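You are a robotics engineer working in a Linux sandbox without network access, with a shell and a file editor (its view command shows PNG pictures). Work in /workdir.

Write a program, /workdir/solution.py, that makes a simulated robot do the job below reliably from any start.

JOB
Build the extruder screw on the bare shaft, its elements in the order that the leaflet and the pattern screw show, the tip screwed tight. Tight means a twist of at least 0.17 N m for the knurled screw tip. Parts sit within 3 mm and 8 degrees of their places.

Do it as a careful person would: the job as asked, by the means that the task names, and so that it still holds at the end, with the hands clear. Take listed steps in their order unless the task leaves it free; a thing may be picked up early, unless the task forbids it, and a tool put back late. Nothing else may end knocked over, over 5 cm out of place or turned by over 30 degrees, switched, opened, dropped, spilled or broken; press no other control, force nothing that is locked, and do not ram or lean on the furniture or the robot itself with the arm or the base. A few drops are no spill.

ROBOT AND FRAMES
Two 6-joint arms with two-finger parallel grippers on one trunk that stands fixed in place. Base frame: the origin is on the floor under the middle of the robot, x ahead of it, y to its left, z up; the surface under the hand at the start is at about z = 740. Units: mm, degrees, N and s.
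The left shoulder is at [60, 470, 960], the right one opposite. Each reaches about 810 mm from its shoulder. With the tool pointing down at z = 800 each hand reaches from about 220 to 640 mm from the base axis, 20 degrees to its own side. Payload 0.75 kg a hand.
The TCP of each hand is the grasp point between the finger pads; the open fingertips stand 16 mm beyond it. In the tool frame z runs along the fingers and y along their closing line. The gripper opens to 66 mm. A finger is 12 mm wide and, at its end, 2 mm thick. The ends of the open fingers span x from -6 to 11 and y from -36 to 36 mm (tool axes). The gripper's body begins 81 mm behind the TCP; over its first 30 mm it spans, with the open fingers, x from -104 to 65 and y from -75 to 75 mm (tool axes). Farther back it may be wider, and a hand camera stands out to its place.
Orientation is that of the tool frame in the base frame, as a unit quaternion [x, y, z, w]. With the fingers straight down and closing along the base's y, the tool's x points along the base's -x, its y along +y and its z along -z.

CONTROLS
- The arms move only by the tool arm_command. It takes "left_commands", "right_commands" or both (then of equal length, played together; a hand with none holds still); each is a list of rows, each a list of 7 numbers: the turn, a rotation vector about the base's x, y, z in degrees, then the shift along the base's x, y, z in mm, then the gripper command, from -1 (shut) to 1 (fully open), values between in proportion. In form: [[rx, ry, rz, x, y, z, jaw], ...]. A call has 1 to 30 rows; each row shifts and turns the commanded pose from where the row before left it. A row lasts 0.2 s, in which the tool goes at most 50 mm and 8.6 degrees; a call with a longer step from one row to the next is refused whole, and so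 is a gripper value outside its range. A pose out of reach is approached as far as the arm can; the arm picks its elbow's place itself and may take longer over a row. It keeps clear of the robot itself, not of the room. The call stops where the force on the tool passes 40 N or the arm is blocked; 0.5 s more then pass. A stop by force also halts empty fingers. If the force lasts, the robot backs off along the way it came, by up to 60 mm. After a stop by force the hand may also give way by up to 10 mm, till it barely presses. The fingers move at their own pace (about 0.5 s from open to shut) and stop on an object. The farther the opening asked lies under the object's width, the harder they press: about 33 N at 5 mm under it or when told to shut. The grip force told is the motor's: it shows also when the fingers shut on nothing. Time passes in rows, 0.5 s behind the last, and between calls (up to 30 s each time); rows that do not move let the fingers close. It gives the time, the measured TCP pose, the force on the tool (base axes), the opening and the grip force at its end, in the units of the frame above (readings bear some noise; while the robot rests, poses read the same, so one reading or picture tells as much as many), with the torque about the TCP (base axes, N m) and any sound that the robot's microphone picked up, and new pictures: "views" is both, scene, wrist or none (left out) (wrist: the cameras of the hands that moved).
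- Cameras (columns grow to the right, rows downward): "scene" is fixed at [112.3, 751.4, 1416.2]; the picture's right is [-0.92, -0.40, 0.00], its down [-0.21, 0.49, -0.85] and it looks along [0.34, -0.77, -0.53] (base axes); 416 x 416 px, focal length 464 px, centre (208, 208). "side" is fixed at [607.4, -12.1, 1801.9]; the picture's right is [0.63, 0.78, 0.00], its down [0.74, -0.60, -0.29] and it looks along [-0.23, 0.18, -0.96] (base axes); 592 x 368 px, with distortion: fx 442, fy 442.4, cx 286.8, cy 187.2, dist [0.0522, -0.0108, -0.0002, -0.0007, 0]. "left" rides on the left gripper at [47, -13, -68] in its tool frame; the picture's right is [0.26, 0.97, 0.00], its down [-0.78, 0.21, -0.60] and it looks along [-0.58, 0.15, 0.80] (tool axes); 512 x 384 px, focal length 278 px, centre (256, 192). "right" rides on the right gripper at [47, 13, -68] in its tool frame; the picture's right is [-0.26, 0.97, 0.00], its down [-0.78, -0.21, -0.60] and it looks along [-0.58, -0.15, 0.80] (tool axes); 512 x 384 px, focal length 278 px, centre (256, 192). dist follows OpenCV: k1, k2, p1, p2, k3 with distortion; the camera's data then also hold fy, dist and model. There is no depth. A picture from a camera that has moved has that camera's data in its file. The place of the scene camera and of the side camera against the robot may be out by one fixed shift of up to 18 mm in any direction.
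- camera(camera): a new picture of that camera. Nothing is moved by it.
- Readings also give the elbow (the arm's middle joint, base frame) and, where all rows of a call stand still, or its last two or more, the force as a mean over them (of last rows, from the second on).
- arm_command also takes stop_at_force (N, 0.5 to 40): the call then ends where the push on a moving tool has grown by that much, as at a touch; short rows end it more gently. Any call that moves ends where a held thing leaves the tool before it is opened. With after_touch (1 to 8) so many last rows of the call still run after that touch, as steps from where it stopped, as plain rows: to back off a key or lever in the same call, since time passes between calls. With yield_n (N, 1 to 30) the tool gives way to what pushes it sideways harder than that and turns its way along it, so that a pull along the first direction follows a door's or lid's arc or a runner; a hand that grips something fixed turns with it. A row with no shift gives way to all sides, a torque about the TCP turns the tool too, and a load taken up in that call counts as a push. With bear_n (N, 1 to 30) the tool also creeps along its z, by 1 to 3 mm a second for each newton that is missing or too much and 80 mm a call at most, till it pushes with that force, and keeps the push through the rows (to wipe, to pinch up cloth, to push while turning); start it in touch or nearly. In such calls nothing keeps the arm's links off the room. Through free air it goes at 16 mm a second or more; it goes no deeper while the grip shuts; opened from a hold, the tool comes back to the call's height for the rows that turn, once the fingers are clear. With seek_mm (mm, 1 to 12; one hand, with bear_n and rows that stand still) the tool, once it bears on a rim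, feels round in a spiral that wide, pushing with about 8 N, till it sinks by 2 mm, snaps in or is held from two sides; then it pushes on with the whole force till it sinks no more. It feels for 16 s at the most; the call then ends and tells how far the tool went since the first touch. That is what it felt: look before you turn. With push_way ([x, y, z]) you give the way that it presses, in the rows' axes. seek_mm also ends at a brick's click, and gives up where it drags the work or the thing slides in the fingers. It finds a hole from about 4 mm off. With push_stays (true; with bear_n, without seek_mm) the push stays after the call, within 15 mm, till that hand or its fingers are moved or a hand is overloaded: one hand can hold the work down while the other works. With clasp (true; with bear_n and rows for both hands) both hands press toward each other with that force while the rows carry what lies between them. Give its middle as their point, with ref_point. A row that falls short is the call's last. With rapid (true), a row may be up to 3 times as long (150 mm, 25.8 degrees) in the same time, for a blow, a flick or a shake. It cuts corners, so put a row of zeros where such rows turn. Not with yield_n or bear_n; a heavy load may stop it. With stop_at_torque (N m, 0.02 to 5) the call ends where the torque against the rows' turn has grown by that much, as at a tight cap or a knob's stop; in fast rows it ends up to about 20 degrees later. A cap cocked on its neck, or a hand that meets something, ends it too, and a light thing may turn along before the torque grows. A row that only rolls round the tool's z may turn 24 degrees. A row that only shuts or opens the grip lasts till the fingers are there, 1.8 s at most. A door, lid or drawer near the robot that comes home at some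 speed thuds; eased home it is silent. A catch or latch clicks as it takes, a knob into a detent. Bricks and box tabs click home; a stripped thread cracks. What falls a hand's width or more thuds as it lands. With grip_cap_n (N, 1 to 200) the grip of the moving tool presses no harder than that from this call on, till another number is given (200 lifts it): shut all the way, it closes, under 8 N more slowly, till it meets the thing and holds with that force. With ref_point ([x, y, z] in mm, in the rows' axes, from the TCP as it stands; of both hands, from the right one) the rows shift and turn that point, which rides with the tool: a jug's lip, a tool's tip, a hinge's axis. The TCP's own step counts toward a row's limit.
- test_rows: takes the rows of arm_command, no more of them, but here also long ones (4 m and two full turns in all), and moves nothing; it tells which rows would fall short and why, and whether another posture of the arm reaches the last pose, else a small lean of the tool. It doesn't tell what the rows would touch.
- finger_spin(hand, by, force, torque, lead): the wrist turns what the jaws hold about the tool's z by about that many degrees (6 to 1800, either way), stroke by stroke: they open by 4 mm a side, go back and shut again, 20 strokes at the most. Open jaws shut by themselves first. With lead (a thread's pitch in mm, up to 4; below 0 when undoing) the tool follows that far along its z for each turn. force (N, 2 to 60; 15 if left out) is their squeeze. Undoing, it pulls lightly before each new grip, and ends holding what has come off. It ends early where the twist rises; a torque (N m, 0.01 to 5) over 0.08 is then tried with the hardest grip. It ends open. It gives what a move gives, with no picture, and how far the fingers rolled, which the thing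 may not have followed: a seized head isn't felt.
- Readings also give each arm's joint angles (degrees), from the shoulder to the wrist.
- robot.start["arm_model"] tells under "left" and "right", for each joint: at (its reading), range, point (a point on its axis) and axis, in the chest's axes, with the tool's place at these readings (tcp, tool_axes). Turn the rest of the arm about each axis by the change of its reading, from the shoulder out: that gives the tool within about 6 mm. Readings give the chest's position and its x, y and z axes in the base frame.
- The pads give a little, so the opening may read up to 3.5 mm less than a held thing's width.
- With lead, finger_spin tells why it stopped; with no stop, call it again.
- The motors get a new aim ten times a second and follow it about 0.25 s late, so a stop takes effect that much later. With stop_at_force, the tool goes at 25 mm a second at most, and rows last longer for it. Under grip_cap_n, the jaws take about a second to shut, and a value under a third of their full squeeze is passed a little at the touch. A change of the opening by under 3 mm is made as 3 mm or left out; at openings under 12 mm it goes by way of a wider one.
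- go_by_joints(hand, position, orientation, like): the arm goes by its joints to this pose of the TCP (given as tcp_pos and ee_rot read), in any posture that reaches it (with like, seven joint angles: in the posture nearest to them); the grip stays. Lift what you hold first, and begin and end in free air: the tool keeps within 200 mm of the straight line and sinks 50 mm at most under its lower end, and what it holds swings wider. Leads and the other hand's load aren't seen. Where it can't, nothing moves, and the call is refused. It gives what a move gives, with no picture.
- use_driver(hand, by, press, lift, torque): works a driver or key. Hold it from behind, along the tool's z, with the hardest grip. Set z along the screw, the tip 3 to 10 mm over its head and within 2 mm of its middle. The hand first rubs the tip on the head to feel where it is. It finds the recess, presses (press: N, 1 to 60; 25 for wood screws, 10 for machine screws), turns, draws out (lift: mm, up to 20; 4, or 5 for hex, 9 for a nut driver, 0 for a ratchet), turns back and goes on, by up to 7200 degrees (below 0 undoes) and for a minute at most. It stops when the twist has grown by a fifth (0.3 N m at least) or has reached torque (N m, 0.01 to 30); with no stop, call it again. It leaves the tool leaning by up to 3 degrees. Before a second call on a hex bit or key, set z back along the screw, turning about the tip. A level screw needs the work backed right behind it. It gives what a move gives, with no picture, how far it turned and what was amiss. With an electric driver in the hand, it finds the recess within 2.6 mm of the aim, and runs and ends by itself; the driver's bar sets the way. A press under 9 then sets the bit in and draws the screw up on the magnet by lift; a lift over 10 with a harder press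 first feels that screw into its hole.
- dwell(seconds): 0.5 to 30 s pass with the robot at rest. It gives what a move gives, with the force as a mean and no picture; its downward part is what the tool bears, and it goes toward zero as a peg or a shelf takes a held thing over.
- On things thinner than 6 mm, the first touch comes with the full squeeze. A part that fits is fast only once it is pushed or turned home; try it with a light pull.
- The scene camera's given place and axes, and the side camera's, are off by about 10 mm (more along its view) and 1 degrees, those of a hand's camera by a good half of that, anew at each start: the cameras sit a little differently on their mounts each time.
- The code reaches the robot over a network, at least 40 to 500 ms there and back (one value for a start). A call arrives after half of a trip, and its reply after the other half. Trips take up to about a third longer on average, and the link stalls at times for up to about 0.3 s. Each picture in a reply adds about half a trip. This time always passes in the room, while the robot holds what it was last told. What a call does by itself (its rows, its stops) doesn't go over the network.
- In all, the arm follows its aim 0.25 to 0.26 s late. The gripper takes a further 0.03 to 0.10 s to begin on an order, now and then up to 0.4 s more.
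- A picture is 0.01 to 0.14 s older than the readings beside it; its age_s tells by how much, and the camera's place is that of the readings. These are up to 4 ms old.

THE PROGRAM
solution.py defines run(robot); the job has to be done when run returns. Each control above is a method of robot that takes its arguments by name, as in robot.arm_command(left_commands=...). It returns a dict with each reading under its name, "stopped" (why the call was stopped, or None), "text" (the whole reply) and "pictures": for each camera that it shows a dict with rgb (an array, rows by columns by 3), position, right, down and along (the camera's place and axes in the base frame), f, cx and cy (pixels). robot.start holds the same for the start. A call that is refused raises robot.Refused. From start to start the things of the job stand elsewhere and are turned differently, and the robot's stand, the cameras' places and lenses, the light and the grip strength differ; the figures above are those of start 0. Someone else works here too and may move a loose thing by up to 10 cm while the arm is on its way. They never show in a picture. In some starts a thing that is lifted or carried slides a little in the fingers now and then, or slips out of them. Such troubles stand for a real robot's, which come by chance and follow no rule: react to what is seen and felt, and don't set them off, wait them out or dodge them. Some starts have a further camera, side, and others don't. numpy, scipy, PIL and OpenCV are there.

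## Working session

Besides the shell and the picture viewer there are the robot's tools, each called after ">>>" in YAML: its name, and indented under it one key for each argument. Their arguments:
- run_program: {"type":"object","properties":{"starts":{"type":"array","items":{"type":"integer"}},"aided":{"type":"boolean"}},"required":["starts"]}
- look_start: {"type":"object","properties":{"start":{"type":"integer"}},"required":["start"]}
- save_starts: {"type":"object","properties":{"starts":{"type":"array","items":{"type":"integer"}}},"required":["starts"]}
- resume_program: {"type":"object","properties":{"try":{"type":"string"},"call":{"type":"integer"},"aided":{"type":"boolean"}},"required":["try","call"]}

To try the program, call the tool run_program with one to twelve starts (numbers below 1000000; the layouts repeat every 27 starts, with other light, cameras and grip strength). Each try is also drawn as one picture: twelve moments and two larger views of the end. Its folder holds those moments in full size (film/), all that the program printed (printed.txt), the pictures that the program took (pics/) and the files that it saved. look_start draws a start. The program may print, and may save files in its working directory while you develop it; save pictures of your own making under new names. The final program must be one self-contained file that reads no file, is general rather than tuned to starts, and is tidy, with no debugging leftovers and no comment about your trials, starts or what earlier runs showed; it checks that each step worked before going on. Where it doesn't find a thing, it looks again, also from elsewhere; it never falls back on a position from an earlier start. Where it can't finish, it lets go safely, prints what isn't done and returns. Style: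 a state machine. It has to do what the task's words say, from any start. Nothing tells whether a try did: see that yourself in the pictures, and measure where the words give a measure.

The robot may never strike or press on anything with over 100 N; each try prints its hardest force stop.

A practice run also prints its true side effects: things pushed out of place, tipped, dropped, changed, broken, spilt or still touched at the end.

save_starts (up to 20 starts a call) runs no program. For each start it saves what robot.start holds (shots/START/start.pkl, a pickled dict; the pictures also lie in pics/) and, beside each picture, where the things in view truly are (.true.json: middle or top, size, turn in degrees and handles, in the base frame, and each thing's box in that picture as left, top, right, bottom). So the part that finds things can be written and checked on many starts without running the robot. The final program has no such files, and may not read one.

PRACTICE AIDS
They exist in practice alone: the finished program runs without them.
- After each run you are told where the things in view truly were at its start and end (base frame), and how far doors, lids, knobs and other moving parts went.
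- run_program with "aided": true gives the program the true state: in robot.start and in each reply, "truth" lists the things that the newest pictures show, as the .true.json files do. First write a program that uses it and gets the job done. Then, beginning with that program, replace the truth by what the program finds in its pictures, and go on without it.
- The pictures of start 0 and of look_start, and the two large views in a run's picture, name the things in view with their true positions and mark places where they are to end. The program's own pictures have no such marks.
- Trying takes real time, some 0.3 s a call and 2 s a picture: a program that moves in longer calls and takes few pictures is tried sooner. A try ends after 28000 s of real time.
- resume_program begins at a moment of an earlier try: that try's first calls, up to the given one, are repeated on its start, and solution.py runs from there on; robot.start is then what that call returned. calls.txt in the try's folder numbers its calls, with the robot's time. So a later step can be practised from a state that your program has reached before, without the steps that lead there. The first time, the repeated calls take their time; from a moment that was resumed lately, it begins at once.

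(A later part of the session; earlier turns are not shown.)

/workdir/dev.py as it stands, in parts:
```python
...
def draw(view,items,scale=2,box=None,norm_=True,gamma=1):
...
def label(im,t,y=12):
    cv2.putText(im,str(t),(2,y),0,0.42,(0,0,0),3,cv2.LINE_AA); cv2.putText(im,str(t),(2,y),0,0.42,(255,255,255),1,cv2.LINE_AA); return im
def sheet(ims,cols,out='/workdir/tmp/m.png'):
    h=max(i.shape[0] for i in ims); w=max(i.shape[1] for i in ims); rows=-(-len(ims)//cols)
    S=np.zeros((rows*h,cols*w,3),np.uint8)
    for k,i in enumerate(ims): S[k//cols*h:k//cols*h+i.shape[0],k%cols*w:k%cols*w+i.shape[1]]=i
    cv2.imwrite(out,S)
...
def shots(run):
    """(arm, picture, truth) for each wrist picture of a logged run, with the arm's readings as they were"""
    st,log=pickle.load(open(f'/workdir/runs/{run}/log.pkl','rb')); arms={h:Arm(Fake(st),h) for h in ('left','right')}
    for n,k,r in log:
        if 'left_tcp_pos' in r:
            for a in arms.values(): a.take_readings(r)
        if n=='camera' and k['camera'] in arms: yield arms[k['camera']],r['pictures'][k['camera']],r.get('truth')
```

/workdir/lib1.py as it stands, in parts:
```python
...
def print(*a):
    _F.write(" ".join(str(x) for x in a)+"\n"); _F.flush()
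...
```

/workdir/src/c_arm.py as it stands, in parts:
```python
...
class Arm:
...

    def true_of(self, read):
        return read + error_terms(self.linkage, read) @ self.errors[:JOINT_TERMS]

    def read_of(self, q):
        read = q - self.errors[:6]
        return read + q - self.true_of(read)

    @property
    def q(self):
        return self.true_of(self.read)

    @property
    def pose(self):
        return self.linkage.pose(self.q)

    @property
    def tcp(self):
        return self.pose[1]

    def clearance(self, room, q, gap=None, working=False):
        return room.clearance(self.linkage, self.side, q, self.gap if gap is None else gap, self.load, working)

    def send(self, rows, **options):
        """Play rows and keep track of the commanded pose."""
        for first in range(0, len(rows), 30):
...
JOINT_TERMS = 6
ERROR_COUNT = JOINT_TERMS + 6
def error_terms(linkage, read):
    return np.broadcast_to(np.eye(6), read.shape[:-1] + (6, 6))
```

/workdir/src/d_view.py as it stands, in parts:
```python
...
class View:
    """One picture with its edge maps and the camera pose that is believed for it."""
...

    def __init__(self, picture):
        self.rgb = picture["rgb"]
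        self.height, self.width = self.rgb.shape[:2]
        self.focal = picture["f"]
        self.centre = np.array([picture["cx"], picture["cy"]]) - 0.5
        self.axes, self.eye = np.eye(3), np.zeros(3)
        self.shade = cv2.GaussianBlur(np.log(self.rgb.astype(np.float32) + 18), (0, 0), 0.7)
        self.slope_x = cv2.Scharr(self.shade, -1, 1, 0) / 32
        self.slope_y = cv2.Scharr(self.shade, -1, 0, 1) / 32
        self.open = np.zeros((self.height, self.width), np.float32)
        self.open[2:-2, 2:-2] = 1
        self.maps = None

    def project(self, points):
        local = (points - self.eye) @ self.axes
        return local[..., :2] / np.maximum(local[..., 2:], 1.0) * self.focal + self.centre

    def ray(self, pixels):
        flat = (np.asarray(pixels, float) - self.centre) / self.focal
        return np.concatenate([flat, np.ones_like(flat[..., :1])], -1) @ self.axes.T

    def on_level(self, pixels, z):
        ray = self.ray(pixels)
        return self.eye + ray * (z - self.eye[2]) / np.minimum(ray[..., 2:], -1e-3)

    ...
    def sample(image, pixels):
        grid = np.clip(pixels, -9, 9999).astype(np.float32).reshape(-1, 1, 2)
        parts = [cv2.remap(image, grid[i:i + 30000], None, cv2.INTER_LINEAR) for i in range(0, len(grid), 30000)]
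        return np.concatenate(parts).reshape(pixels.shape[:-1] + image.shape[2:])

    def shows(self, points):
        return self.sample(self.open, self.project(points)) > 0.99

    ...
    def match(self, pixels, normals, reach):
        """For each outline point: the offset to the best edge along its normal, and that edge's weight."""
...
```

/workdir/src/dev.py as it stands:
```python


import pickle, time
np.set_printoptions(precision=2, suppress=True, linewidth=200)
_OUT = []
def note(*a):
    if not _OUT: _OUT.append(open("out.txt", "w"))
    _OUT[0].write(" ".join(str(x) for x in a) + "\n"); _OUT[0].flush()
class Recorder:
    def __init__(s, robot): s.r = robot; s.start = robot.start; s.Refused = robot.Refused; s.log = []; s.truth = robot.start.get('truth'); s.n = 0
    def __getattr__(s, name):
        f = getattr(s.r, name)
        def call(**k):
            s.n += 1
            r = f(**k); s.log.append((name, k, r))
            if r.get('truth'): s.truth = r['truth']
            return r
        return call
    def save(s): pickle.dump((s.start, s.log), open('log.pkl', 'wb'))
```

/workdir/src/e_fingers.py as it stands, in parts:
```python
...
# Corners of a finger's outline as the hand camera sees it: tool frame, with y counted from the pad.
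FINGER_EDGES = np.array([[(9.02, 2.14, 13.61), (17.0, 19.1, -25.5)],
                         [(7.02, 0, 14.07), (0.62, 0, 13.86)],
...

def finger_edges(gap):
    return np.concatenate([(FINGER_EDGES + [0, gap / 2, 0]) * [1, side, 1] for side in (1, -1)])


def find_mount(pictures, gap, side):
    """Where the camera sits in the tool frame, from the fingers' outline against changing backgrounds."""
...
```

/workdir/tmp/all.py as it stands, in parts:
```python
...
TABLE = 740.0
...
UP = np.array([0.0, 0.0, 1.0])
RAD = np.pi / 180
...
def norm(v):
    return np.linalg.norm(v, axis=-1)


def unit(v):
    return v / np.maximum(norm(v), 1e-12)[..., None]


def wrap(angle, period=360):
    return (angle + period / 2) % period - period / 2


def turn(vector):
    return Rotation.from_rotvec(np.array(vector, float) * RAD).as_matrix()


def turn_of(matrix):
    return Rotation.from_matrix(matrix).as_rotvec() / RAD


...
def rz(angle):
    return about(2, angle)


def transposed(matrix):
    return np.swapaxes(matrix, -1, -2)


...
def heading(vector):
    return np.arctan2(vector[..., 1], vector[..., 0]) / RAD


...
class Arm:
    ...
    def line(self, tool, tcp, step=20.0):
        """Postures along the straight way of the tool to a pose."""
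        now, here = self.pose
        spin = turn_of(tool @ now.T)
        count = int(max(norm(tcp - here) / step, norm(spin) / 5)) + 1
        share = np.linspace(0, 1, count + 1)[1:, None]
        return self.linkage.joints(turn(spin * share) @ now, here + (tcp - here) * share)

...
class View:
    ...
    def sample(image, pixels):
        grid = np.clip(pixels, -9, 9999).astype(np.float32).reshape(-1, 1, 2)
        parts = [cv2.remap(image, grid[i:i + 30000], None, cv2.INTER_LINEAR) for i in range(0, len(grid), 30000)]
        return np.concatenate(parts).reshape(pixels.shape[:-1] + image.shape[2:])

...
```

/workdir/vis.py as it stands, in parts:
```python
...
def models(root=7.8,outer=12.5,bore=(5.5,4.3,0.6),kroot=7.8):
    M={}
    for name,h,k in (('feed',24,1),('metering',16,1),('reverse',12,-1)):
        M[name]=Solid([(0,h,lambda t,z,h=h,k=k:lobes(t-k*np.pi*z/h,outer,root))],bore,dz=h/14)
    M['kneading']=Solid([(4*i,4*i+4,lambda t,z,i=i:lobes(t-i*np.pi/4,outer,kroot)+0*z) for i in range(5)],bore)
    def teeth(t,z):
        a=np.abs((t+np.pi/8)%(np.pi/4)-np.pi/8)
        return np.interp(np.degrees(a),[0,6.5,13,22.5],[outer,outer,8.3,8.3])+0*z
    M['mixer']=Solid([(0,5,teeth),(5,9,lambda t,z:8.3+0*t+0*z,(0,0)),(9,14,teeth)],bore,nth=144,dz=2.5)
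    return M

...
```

View /workdir/tmp/m.png

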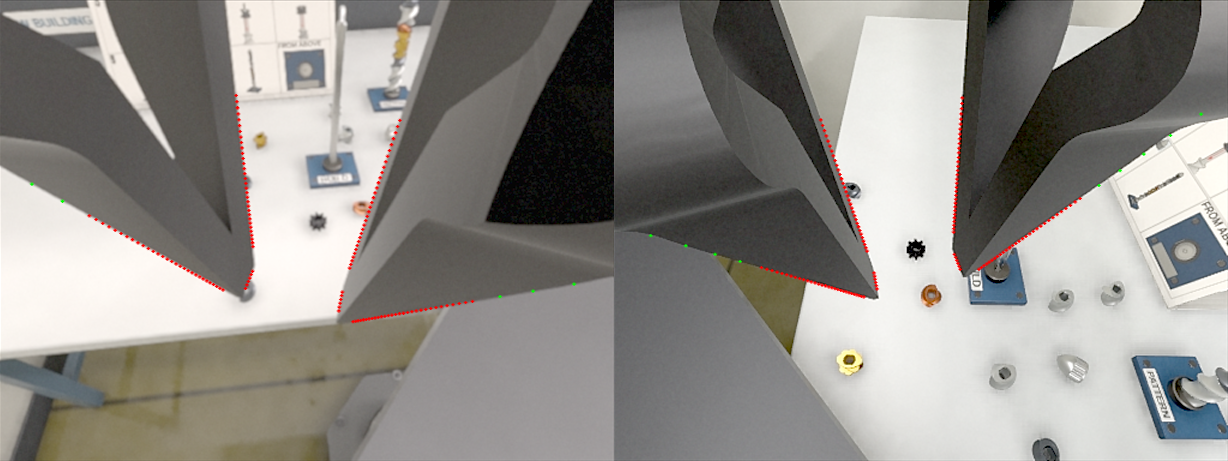

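```bash
cd /workdir && python - <<'E'
s=open('src/e_fingers.py').read()
a=s.index('FINGER_EDGES = '); b=s.index('def finger_edges')
s=s[:a]+'''FINGER_EDGES = np.array([[(8.22, 2.03, 15.6), (16.2, 19.03, -23.49)],
                         [(6.02, 0.06, 16.08), (-0.38, -0.04, 15.85)],
                         [(-2.09, 0.1, 14.41), (-17.52, 4.4, -28.46)]])
FINGER_OUTLINE = np.array([(-24.5, 6.3, -47.8), (-1.6, -0.1, 15.9), (7.9, 0, 16.3), (8.0, 1.6, 16.4),
                           (18.5, 23.8, -34.4), (23, 90, -34.4)])


'''+s[b:]
s+='''

def hide_fingers(view, mount, gap):
    """Mark what the fingers cover in a view."""
    axes, eye = mount
    cover = np.zeros((view.height, view.width), np.uint8)
    for side in (1, -1):
        local = ((FINGER_OUTLINE + [0, gap / 2, 0]) * [1, side, 1] - eye) @ axes
        pixels = local[:, :2] / local[:, 2:] * view.focal + view.centre
        pixels = np.vstack([pixels, [(pixels[-1, 0], 3000), (pixels[0, 0], 3000)]])
        cv2.fillPoly(cover, [np.rint(pixels).astype(np.int32)], 1)
    view.open[cv2.dilate(cover, np.ones((5, 5), np.uint8)) > 0] = 0
'''
open('src/e_fingers.py','w').write(s)
E
cat > src/f_shapes.py <<'E'


# ---------------------------------------------------------------- shapes, and fitting them to edges

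class Wire:
    """Straight edges; each is seen only from the side that its normal points to."""

    def __init__(self, edges, spacing):
        points, tangents, faces = [], [], []
        for start, end, face in np.array(edges, float):
            count = int(norm(end - start) / spacing) + 1
            points.append(start + (end - start) * (np.arange(count)[:, None] + 0.5) / count)
            tangents.append(np.tile(unit(end - start), (count, 1)))
            faces.append(np.tile(face, (count, 1)))
        self.points, self.tangents, self.faces = np.vstack(points), np.vstack(tangents), np.vstack(faces)

    def edges(self, eye):
        rays = unit(self.points - eye)
        seen = (self.faces * rays).sum(1) < -0.12
        return self.points[seen], unit(np.cross(self.tangents, rays))[seen]


def frame_edges(corners, face=UP):
    return [(a, b, face) for a, b in zip(corners, np.roll(corners, -1, 0))]


class Solid:
    """A stack of slices (bottom, top, radius by angle and height, rims) along z, with a bore or none."""

    def __init__(self, slices, bore=None, around=72, rise=1.5):
        self.bottom, self.top = slices[0][0], slices[-1][1]
        degrees, levels = np.arange(360) * RAD, np.arange(self.bottom + 0.125, self.top, 0.25)
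        self.radii = np.zeros((len(levels), 360))
        self.hole = bore(degrees, 0) if bore else np.full(360, -1.0)
        self.skins, rims = [], []
        angles = np.arange(around)[None] * 360 / around * RAD
        for bottom, top, radius, ends in slices:
            within = (levels >= bottom) & (levels < top)
            self.radii[within] = radius(degrees[None], levels[within, None])
            count = int(np.clip((top - bottom) / rise, 2, 40))
            z = bottom + (np.arange(count)[:, None] + 0.5) * (top - bottom) / count
            round_way = self.ring(radius, angles + 0.01, z) - self.ring(radius, angles - 0.01, z)
            up_way = self.ring(radius, angles, z + 0.02) - self.ring(radius, angles, z - 0.02)
            self.skins.append((self.ring(radius, angles, z), unit(np.cross(round_way, up_way))))
            rims += [self.rim(radius, z) for z, drawn in zip((bottom, top), ends) if drawn]
        if bore:
            rims += [self.rim(lambda angle, z: bore(angle, z) + 0.6, z) for z in (self.bottom, self.top)]
        self.rims, self.tangents = (np.vstack(part) for part in zip(*rims))

    @staticmethod
    def ring(radius, angle, z):
        r = radius(angle, z) + 0 * (angle + z)
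        return np.stack([r * np.cos(angle), r * np.sin(angle), z + 0 * r], -1)

    def rim(self, radius, z):
        fine = self.ring(radius, np.arange(721) * 0.5 * RAD, z)
        run = np.r_[0, np.cumsum(norm(np.diff(fine, axis=0)))]
        count = int(np.clip(run[-1] / 0.9, 12, 80))
        at = np.searchsorted(run, (np.arange(count) + 0.5) * run[-1] / count).clip(1, len(fine) - 2)
        return fine[at], unit(fine[at + 1] - fine[at - 1])

    def contains(self, points):
        level = np.floor((points[..., 2] - self.bottom) * 4).astype(int)
        angle = np.rint(heading(points)).astype(int) % 360
        r = np.hypot(points[..., 0], points[..., 1])
        outer = self.radii[level.clip(0, len(self.radii) - 1), angle]
        return (level >= 0) & (level < len(self.radii)) & (r < outer - 0.25) & (r > self.hole[angle] + 0.25)

    def edges(self, eye):
        """Rims and silhouettes seen from a point, with their normals across the line of sight."""
        points, normals = [self.rims], [unit(np.cross(self.tangents, self.rims - eye))]
        for skin, faces in self.skins:
            facing = (faces * unit(skin - eye)).sum(-1)
            for axis in (0, 1):
                other = np.roll(facing, -1, axis)
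                turns = facing * other < 0
                turns[-1] &= axis == 1
                share = (facing[turns] / (facing[turns] - other[turns]))[:, None]
                points.append(skin[turns] * (1 - share) + np.roll(skin, -1, axis)[turns] * share)
                normals.append(unit(faces[turns] * (1 - share) + np.roll(faces, -1, axis)[turns] * share))
        points, normals = np.vstack(points), np.vstack(normals)
        sight = points[:, None] + unit(eye - points)[:, None] * np.geomspace(0.6, 36, 22)[:, None]
        seen = ~self.contains(sight).any(1)
        return points[seen], normals[seen]


def lobes(angle, outer=12.5, root=7.8):
    """The two-lobed, self-wiping cross-section of the screw."""
    flank = 2 * np.arccos((outer + root) / (2 * outer))
    along = np.clip(np.pi / 4 + flank / 2 - np.abs(wrap(angle, np.pi)), 0, flank)
    return np.sqrt((outer + root) ** 2 - (outer * np.sin(along)) ** 2) - outer * np.cos(along)


def flatted(radius, half_width):
    return lambda angle, z: np.minimum(radius, half_width / np.maximum(np.abs(np.sin(angle)), 1e-6))


def profile(*points):
    """A round slice through points (height, radius)."""
    return lambda angle, z: np.interp(z, *zip(*points))


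def flighted(height, hand):
    return Solid([(-height / 2, height / 2, lambda angle, z: lobes(angle - hand * np.pi * (z / height + 0.5)), (1, 1))],
                 BORE, rise=height / 14)


def teeth(angle, z):
    return np.interp(np.abs(wrap(angle / RAD, 45)), [6.5, 13], [12.5, 8.3])


BORE = flatted(5.5, 4.3)
HEIGHTS = {"feed": 24, "metering": 16, "kneading": 20, "reverse": 12, "mixer": 14, "tip": 29}
SHAPES = {
    "feed": flighted(24, 1),
    "metering": flighted(16, 1),
    "reverse": flighted(12, -1),
    "kneading": Solid([(4 * i - 10, 4 * i - 6, lambda angle, z, i=i: lobes(angle - i * np.pi / 4), (1, 1))
                       for i in range(5)], BORE),
    "mixer": Solid([(-7, -2, teeth, (1, 1)), (-2, 2, profile((0, 8.3)), (0, 0)), (2, 7, teeth, (1, 1))],
                   BORE, around=144, rise=2.5),
    "tip": Solid([(-14.5, -1, profile((0, 11.8)), (1, 0)),
                  (-1, 14.5, profile((-1, 11.8), (3, 10.9), (7, 8.7), (11, 5.4), (14.5, 1.0)), (0, 1))], rise=1.0),
}
PLATE_CORNERS = np.array([(-35, -40, 0), (35, -40, 0), (35, 40, 0), (-35, 40, 0)], float)
PLATE = Wire(frame_edges(PLATE_CORNERS)
             + [(a - 10 * UP, b - 10 * UP, unit(a + b)) for a, b, _ in frame_edges(PLATE_CORNERS)]
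             + frame_edges(PLATE_CORNERS * [0.2, 0.65, 1] - [26, 0, 0]), 2.5)


class Fit:
    """A shape's pose in a view, with what the edges tell about it: rows @ (turn, shift) = values."""

    def __init__(self, view, shape, axes, place):
        self.view, self.shape, self.axes, self.place = view, shape, axes, np.array(place, float)
        self.score, self.seen = 0.0, 0.0
        self.rows, self.values = np.zeros((6, 6)), np.zeros(6)

    def outline(self):
        """The shape's edge points that the view could show, their pixels and their normals."""
        view = self.view
        points, normals = self.shape.edges((view.eye - self.place) @ self.axes)
        points = points @ self.axes.T + self.place
        shown = view.shows(points)
        self.seen = shown.mean()
        points, normals = points[shown], normals[shown] @ self.axes.T @ view.axes
        return points, view.project(points), unit(normals[:, :2])

    def search(self, reach, level=True):
        """Shift the shape by up to so many millimetres, on its level or across the view."""
        view = self.view
        points, pixels, normals = self.outline()
        if len(points) >= 12:
            scale = view.scale(self.place)
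            shift, self.score = view.search(pixels, normals, int(min(reach * scale, 45)) + 1)
            aim = view.project(self.place) + shift
            self.place = view.on_level(aim, self.place[2]) if level else view.eye + view.ray(aim) * view.focal / scale
        return self

    def refine(self, spread, reaches=(3, 2.5, 2, 1.5, 1.5), frame=np.eye(3)):
        """Move the shape onto the edges; spread is how freely it may turn and shift in the frame's axes."""
        view, axes, place = self.view, self.axes, self.place
        basis = np.kron(np.eye(2), frame) * spread
        change = np.zeros(6)
        for reach in reaches:
            points, pixels, normals = self.outline()
            if len(points) < 12:
                self.score = 0.0
                return self
            offset, weight = view.match(pixels, normals, reach)
            self.score = (weight * np.exp(-(offset / 1.2) ** 2)).mean()
            weight = weight / (1 + (offset / (0.4 * reach)) ** 2) * min(1, 120 / len(points))
            motion = view.motion(points, normals, self.place)
            information, pull = motion.T * weight @ motion, motion.T @ (weight * offset)
            step = np.linalg.solve(basis.T @ information @ basis + np.eye(6), basis.T @ pull - change)
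            change += step
            self.axes, self.place = turn((basis @ change)[:3]) @ axes, place + (basis @ change)[3:]
        self.rows = np.linalg.cholesky(information + 1e-7 * np.eye(6)).T
        self.values = np.linalg.solve(self.rows.T, pull - information @ basis @ step)
        return self
E
cat > src/g_atlas.py <<'E'


# ---------------------------------------------------------------- calibration on what is seen

class Thing:
    """Something that rests on the bench; calibration may shift it and turn it about the vertical."""

    def __init__(self, kind, axes, place):
        self.kind, self.axes, self.place = kind, axes, np.array(place, float)


class Atlas:
    """Fits the arms' joint errors, the cameras' mounts and the things' places to all sightings at once."""

    ERROR_SPREAD = np.r_[1.5, 1.2, 1.2, 4, 2, 4, [0.4] * (JOINT_TERMS - 6), [0.2] * 3, [0.6] * 3]
    SHAKE = np.array([0.05, 0.05, 0.05, 0.1, 0.1, 0.1, 0.05, 0.05, 0.05, 0.3, 0.3, 0.3])

    def __init__(self, arms):
        self.arms = arms
        self.views = []
        self.misfits = {}

    def add(self, view, thing, fit):
        """Keep a fit in the camera's own axes, where it doesn't depend on the calibration."""
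        back = view.axes.T
        place = back @ (fit.place - view.eye)
        rows = fit.rows @ np.kron(np.eye(2), view.axes)
        along, far = unit(place), norm(place)
        doubt = np.kron(np.diag([0.7 ** 2, (0.25 * far / view.focal) ** 2]), np.eye(3))
        doubt[3:, 3:] += np.outer(along, along) * (0.012 * far) ** 2
        whiten = np.linalg.inv(np.linalg.cholesky(np.eye(6) + rows @ doubt @ rows.T))
        if not self.views or self.views[-1][1] is not view.read:
            self.views.append((view.arm, view.read, []))
        self.views[-1][2].append((thing, back @ fit.axes, place, whiten @ rows, whiten @ fit.values))

    def equations(self, arm, read, sightings, columns, size):
        """Weighted, linearised equations of one view, with the arm's shake eliminated."""
        q = arm.true_of(read)
        tool, tcp = arm.linkage.pose(q)
        axes, eye = arm.camera(q)
        spins, pivots = arm.linkage.axes(q)
        spins, pivots = np.vstack([spins, tool.T]), np.vstack([pivots, [eye] * 3])
        terms = error_terms(arm.linkage, read)
        blocks, shakes, misses = [], [], []
        for thing, seen_axes, seen_place, rows, values in sightings:
            turned = turn_of(axes.T @ thing.axes @ seen_axes.T)
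            misses.append(values - rows @ np.r_[turned, (thing.place - eye) @ axes - seen_place])
            rows = rows @ np.kron(np.eye(2), axes.T)
            effect = -rows @ np.block([[spins.T, np.zeros((3, 3))], [np.cross(spins, thing.place - pivots).T * RAD, tool]])
            block = np.zeros((6, size))
            block[:, columns[arm]:columns[arm] + ERROR_COUNT] = np.c_[effect[:, :6] @ terms, effect[:, 6:]]
            block[:, columns[thing]:columns[thing] + 3] = rows[:, 2:5]
            blocks.append(block)
            shakes.append(effect * self.SHAKE)
        return np.array(blocks), np.array(shakes), np.array(misses)

    def solve(self, rounds=2, tolerance=3.0):
        things = list({id(s[0]): s[0] for view in self.views for s in view[2]}.values())
        columns = {arm: i * ERROR_COUNT for i, arm in enumerate(self.arms)}
        columns.update({thing: 2 * ERROR_COUNT + 3 * i for i, thing in enumerate(things)})
        size = 2 * ERROR_COUNT + 3 * len(things)
        stiffness = np.r_[np.tile(self.ERROR_SPREAD, 2), [20.0, 100, 100] * len(things)] ** -2
        for _ in range(rounds):
            information = np.diag(stiffness)
            pull = -stiffness * np.r_[self.arms[0].errors, self.arms[1].errors, np.zeros(3 * len(things))]
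            self.misfits = []
            for arm, read, sightings in self.views:
                blocks, shakes, misses = self.equations(arm, read, sightings, columns, size)
                alone = np.linalg.solve(np.eye(6) + shakes @ transposed(shakes), misses[..., None])[..., 0]
                misfit = np.sqrt((alone * misses).sum(1))
                self.misfits.append(misfit)
                trust = np.repeat((1 + (misfit / tolerance) ** 2) ** -0.5, 6)[:, None]
                blocks, shakes = blocks.reshape(-1, size) * trust, shakes.reshape(-1, 12) * trust
                weighted = np.linalg.solve(np.eye(len(shakes)) + shakes @ shakes.T, blocks).T
                information += weighted @ blocks
                pull += weighted @ (misses.ravel() * trust[:, 0])
            step = np.linalg.solve(information, pull)
            for arm in self.arms:
                arm.errors = arm.errors + step[columns[arm]:columns[arm] + ERROR_COUNT]
            for thing in things:
                yaw, x, y = step[columns[thing]:columns[thing] + 3]
                thing.axes, thing.place = rz(yaw) @ thing.axes, thing.place + [x, y, 0]
        self.information = information
E
python - <<'E'
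s=open('/workdir/src/c_arm.py').read()
s=s.replace('''    def clearance(self, room''','''    @property
    def lens(self):
        """The camera's axes and place in the tool frame."""
        return turn(self.errors[-6:-3]) @ self.mount[0], self.mount[1] + self.errors[-3:]

    def camera(self, q):
        (tool, tcp), (axes, eye) = self.linkage.pose(q), self.lens
        return tool @ axes, tcp + tool @ eye

    def clearance(self, room''')
open('/workdir/src/c_arm.py','w').write(s)
s=open('/workdir/src/d_view.py').read()
s=s.replace('''    def __init__(self, picture):
        self.rgb''','''    def __init__(self, picture, arm=None):
        self.arm = arm
        self.read, self.gap = (arm.read.copy(), arm.gap) if arm else (None, None)
        self.rgb''').replace('''    def project(self''','''    def locate(self):
        """Take the camera's pose from the arm's present calibration."""
        self.axes, self.eye = self.arm.camera(self.arm.true_of(self.read))
        return self

    def project(self''')
s=s.replace("for i in range(0, len(grid), 30000)]","for i in range(0, len(grid), 30000)]").replace("        grid = np.clip(pixels","        if not pixels.size:\n            return np.zeros(pixels.shape[:-1] + image.shape[2:])\n        grid = np.clip(pixels")
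open('/workdir/src/d_view.py','w').write(s)
s=open('/workdir/src/e_fingers.py').read()
s=s.replace("def hide_fingers(view, mount, gap):","def hide_fingers(view):").replace("axes, eye = mount\n","axes, eye = view.arm.mount\n").replace("FINGER_OUTLINE + [0, gap / 2, 0]","FINGER_OUTLINE + [0, view.gap / 2, 0]")
open('/workdir/src/e_fingers.py','w').write(s)
E
cat >> dev.py <<'E'
def views(run):
    V=[View(p,a) for a,p,t in shots(run)]; arms=[]
    for h in ('left','right'):
        W=[v for v in V if v.arm.name==h]; a=W[0].arm; arms.append(a); O=[v for v in W if v.gap>60][:10]
        a.mount=find_mount([dict(rgb=v.rgb,f=v.focal,cx=v.centre[0]+.5,cy=v.centre[1]+.5) for v in O],np.mean([v.gap for v in O]),a.side)[0]
    for v in V: hide_fingers(v.locate())
    return arms,V
E
cat > src/h_station.py <<'E'


# ---------------------------------------------------------------- finding the fixtures and the leaflet

def bench_white(view):
    """The colour of the bare bench in a view."""
    pixels = view.rgb[view.open > 0][::7].astype(float)
    grey = pixels.mean(1)
    return np.median(pixels[(grey >= np.percentile(grey, 60)) & (grey <= np.percentile(grey, 90))], axis=0) + 1


def blue_patches(view):
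    """Pixels of each blue patch that is about as large as a fixture's plate."""
    colour = cv2.GaussianBlur(view.rgb.astype(np.float32), (0, 0), 1.0) / bench_white(view)
    red, blue = colour[..., 0], colour[..., 2]
    mask = ((blue - red) > 0.2 * blue + 0.045) & (view.open > 0)
    count, regions = cv2.connectedComponents(cv2.dilate(mask.astype(np.uint8), np.ones((5, 5), np.uint8)))
    patches = []
    for region in range(1, count):
        pixels = np.argwhere((regions == region) & mask)[:, ::-1]
        if len(pixels) > 120:
            flat = view.on_level(pixels, TABLE + 8)[:, :2].astype(np.float32)
            centre, sides, _ = cv2.minAreaRect(flat)
            if 45 < min(sides) and 65 < max(sides) < 170 and norm(centre - view.eye[:2]) < 800:
                patches.append(np.r_[centre, TABLE + 10])
    return patches


def fit_plate(view, centre):
    fits = sorted((Fit(view, PLATE, rz(yaw), centre).search(18) for yaw in range(-180, 180, 6)), key=lambda f: -f.score)
    return max((fit.refine([2.5, 2.5, 5, 8, 8, 10]) for fit in fits[:6]), key=lambda f: f.score)
E
cat > tmp/k.py <<'E'
from dev import *
ims=[]
for run in ('021_start7','021_start10','021_start21'):
    arms,V=views(run)
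    for i,v in enumerate(V):
        for c in blue_patches(v):
            f=fit_plate(v,c); u=v.project(f.place); r=62*v.scale(f.place)
            im=draw(v,[(f.outline()[1],0)],60/r,(u[0]-r,u[1]-r,u[0]+r,u[1]+r)); label(im,f'{f.score:.2f} {f.seen:.2f} {heading(f.axes[:,0]):.0f}'); label(im,f'{f.place[0]:.0f} {f.place[1]:.0f}',115); ims.append(im)
sheet(ims,12)
E
time ./py tmp/k.py
```

```text
real	0m7.303s
user	0m6.833s
sys	0m0.454s
```

View /workdir/tmp/m.png

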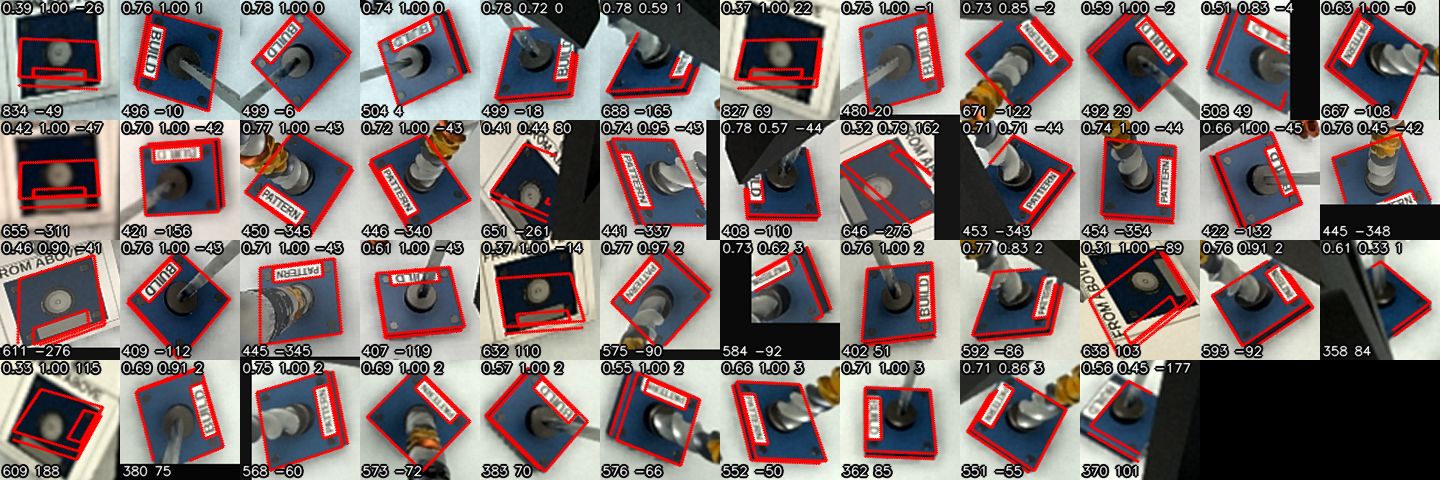

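```bash
cd /workdir && cat >> dev.py <<'E'
def calib(run,verbose=False):
    arms,V=views(run); at=Atlas(arms); plates=[]
    for rep in range(2):
        at.views=[]
        for v in V:
            v.locate()
            for c in blue_patches(v):
                f=fit_plate(v,c)
                if f.score>0.52 and f.seen>0.7:
                    t=[t for t in plates if norm(t.place-f.place)<110]
                    if not t: t=[Thing('plate',rz(heading(f.axes[:,0])),np.r_[f.place[:2],750])]; plates+=t
                    at.add(v,t[0],f)
        at.solve(3,30); at.solve(3)
    for v in V: v.locate()
    plates.sort(key=lambda t:t.place@t.axes[:,0])
    return arms,V,at,plates
E
cat > tmp/k.py <<'E'
from dev import *
ims=[];ALLD={}
for run in sorted(glob.glob('runs/021_*')):
    arms,V,at,plates=calib(run[5:]); s=int(run[14:])
    print(s,[(t.place[:2].round(1).tolist(),round(float(heading(t.axes[:,0])),1)) for t in plates],(plates[1].place-plates[0].place)@plates[0].axes,np.concatenate(at.misfits).round(1).max(),np.median(np.concatenate(at.misfits)).round(1))
    for a in arms: print('   ',a.errors[:6],sum(v[0] is a for v in at.views))
    if s==21:
        for v in V:
            c=np.array([665,265,873.]); R=rz(1); n=R@[-np.sin(55*RAD),0,np.cos(55*RAD)]
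            ex=R@[0,-1,0]; ey=np.cross(n,ex)
            if v.shows(c[None]-ey*80)[0] or v.shows(c[None]-ey*120+ex*150)[0]:
                g=np.stack(np.meshgrid(np.arange(-240,240),np.arange(190,-190,-1)),-1); P=c+g[...,:1]*ex+g[...,1:]*ey
                ims.append(v.sample(v.rgb,v.project(P))[...,::-1].copy())
sheet(ims[:6],3)
E
time ./py tmp/k.py
```

```text
10 [([416.9, -140.1], -46.0), ([443.1, -366.3], -45.8)] [ 180.88 -138.41    0.  ] 1.7 1.5
    [ 0.01 -0.56 -0.27  0.57  0.43  3.72] 1
    [-0.15  0.53 -0.2  -2.07  1.22  2.59] 8
11 [([388.3, -3.1], -0.3), ([568.2, -144.8], -0.5)] [ 180.7  -140.79    0.  ] 1.6 1.1
    [-0.42 -0.06  0.2   2.02  0.97 -0.83] 4
    [ 0.38  0.12  0.22 -2.73  1.31  3.47] 7
2 [([489.5, 51.4], 0.5), ([671.2, -88.7], 0.1)] [ 180.47 -141.62    0.  ] 3.1 1.1
    [ 1.22 -0.58  0.78 -1.52  1.71  5.09] 4
    [-0.83  0.1  -0.52  1.89  1.28  2.36] 3
21 [([388.4, 48.7], -0.2), ([570.1, -93.7], -0.2)] [ 182.14 -141.85    0.  ] 2.3 1.2
    [ 0.46 -0.33  0.05 -1.12  0.65  2.7 ] 3
    [ 0.94 -0.35  0.49 -4.    0.95  3.87] 5
24 [([438.6, -0.1], -0.1), ([618.5, -143.0], -0.4)] [ 180.2  -142.56    0.  ] 3.2 1.3
    [ 0.62 -0.2   0.45 -1.19  0.54  1.81] 5
    [-0.17 -0.41  0.51 -1.63  2.46 -1.88] 6
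7 [([490.2, -1.2], 0.1), ([671.6, -143.4], -0.4)] [ 181.23 -142.35    0.  ] 2.6 1.4
    [ 0.37 -0.38  0.35 -0.04  1.37  0.26] 4
    [ 1.    0.09 -0.15 -4.28  1.48  0.41] 4
real	0m21.096s
user	0m20.222s
sys	0m0.823s
```

View /workdir/tmp/m.png

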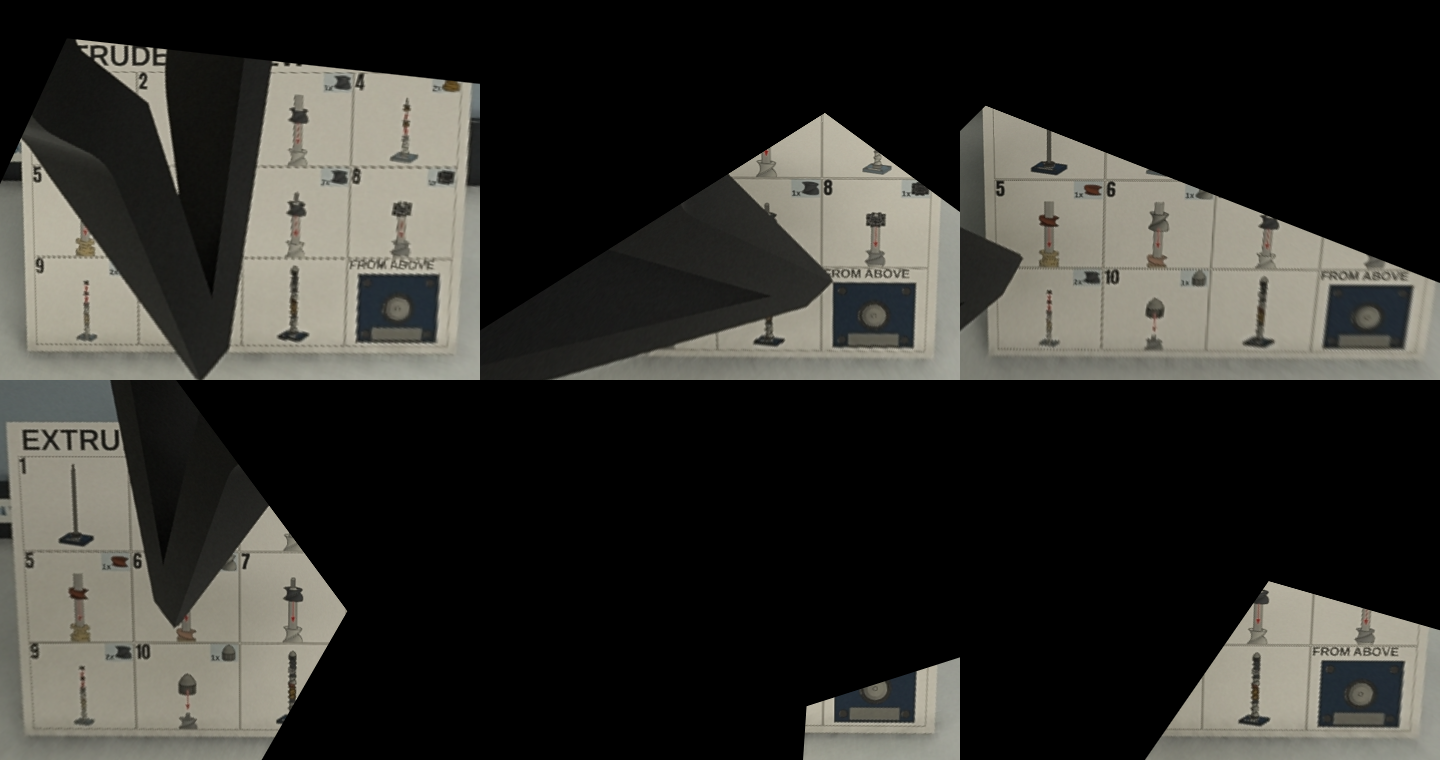

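```bash
cd /workdir && cat > tmp/k.py <<'E'
from dev import *
arms,V,at,plates=calib('021_start21')
def rect(v,c,ex,ey,w,h,s):
    g=np.stack(np.meshgrid(np.arange(-w*s,w*s)/s,np.arange(h*s,-h*s,-1)/s),-1); P=c+g[...,:1]*ex+g[...,1:]*ey
    return v.sample(v.rgb,v.project(P))[...,::-1].copy(), v.shows(P)
c=np.array([665-96.,265,740.]); R=rz(1); ex=R@[0,-1,0]; ey=R@[np.cos(63*RAD),0,np.sin(63*RAD)]
S=[rect(v,c+ey*150,ex,ey,230,170,1.5) for v in V]
num=sum(i*m[...,None].astype(float) for i,m in S); den=sum(m.astype(float) for i,m in S)[...,None]
A=(num/np.maximum(den,1)).astype(np.uint8)
for x in range(-200,201,50): cv2.line(A,(int((x+230)*1.5),0),(int((x+230)*1.5),8),(0,0,255))
for y in range(0,301,50): cv2.line(A,(0,int((320-y)*1.5)),(8,int((320-y)*1.5)),(0,0,255))
arms,V,at,plates=calib('021_start24')
S=[]
for t in plates:
    S+=[rect(v,t.place,t.axes[:,0],t.axes[:,1],51,51,5) for v in V if v.scale(t.place)>0.55 and v.shows(t.place[None])[0]]
num=sum(i*m[...,None].astype(float) for i,m in S); den=sum(m.astype(float) for i,m in S)[...,None]
B=(num/np.maximum(den,1)).astype(np.uint8)
for x in range(-50,51,10): cv2.line(B,((x+51)*5,0),((x+51)*5,8),(0,0,255)); cv2.line(B,(0,(x+51)*5),(8,(x+51)*5),(0,0,255))
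C=[]
for t in plates:
  for v in V:
    c=t.place+[0,0,122]
    if v.shows(c+np.array([[0,0,-110],[0,0,0],[0,0,105]])).all():
        ex=unit(np.cross(UP,v.eye-c)); C.append(rect(v,c,ex,UP,18,127.5,2)[0])
cv2.imwrite('tmp/m.png',np.hstack([A,B]+C[:5]))
E
./py tmp/k.py
```

```text
(no output)
```

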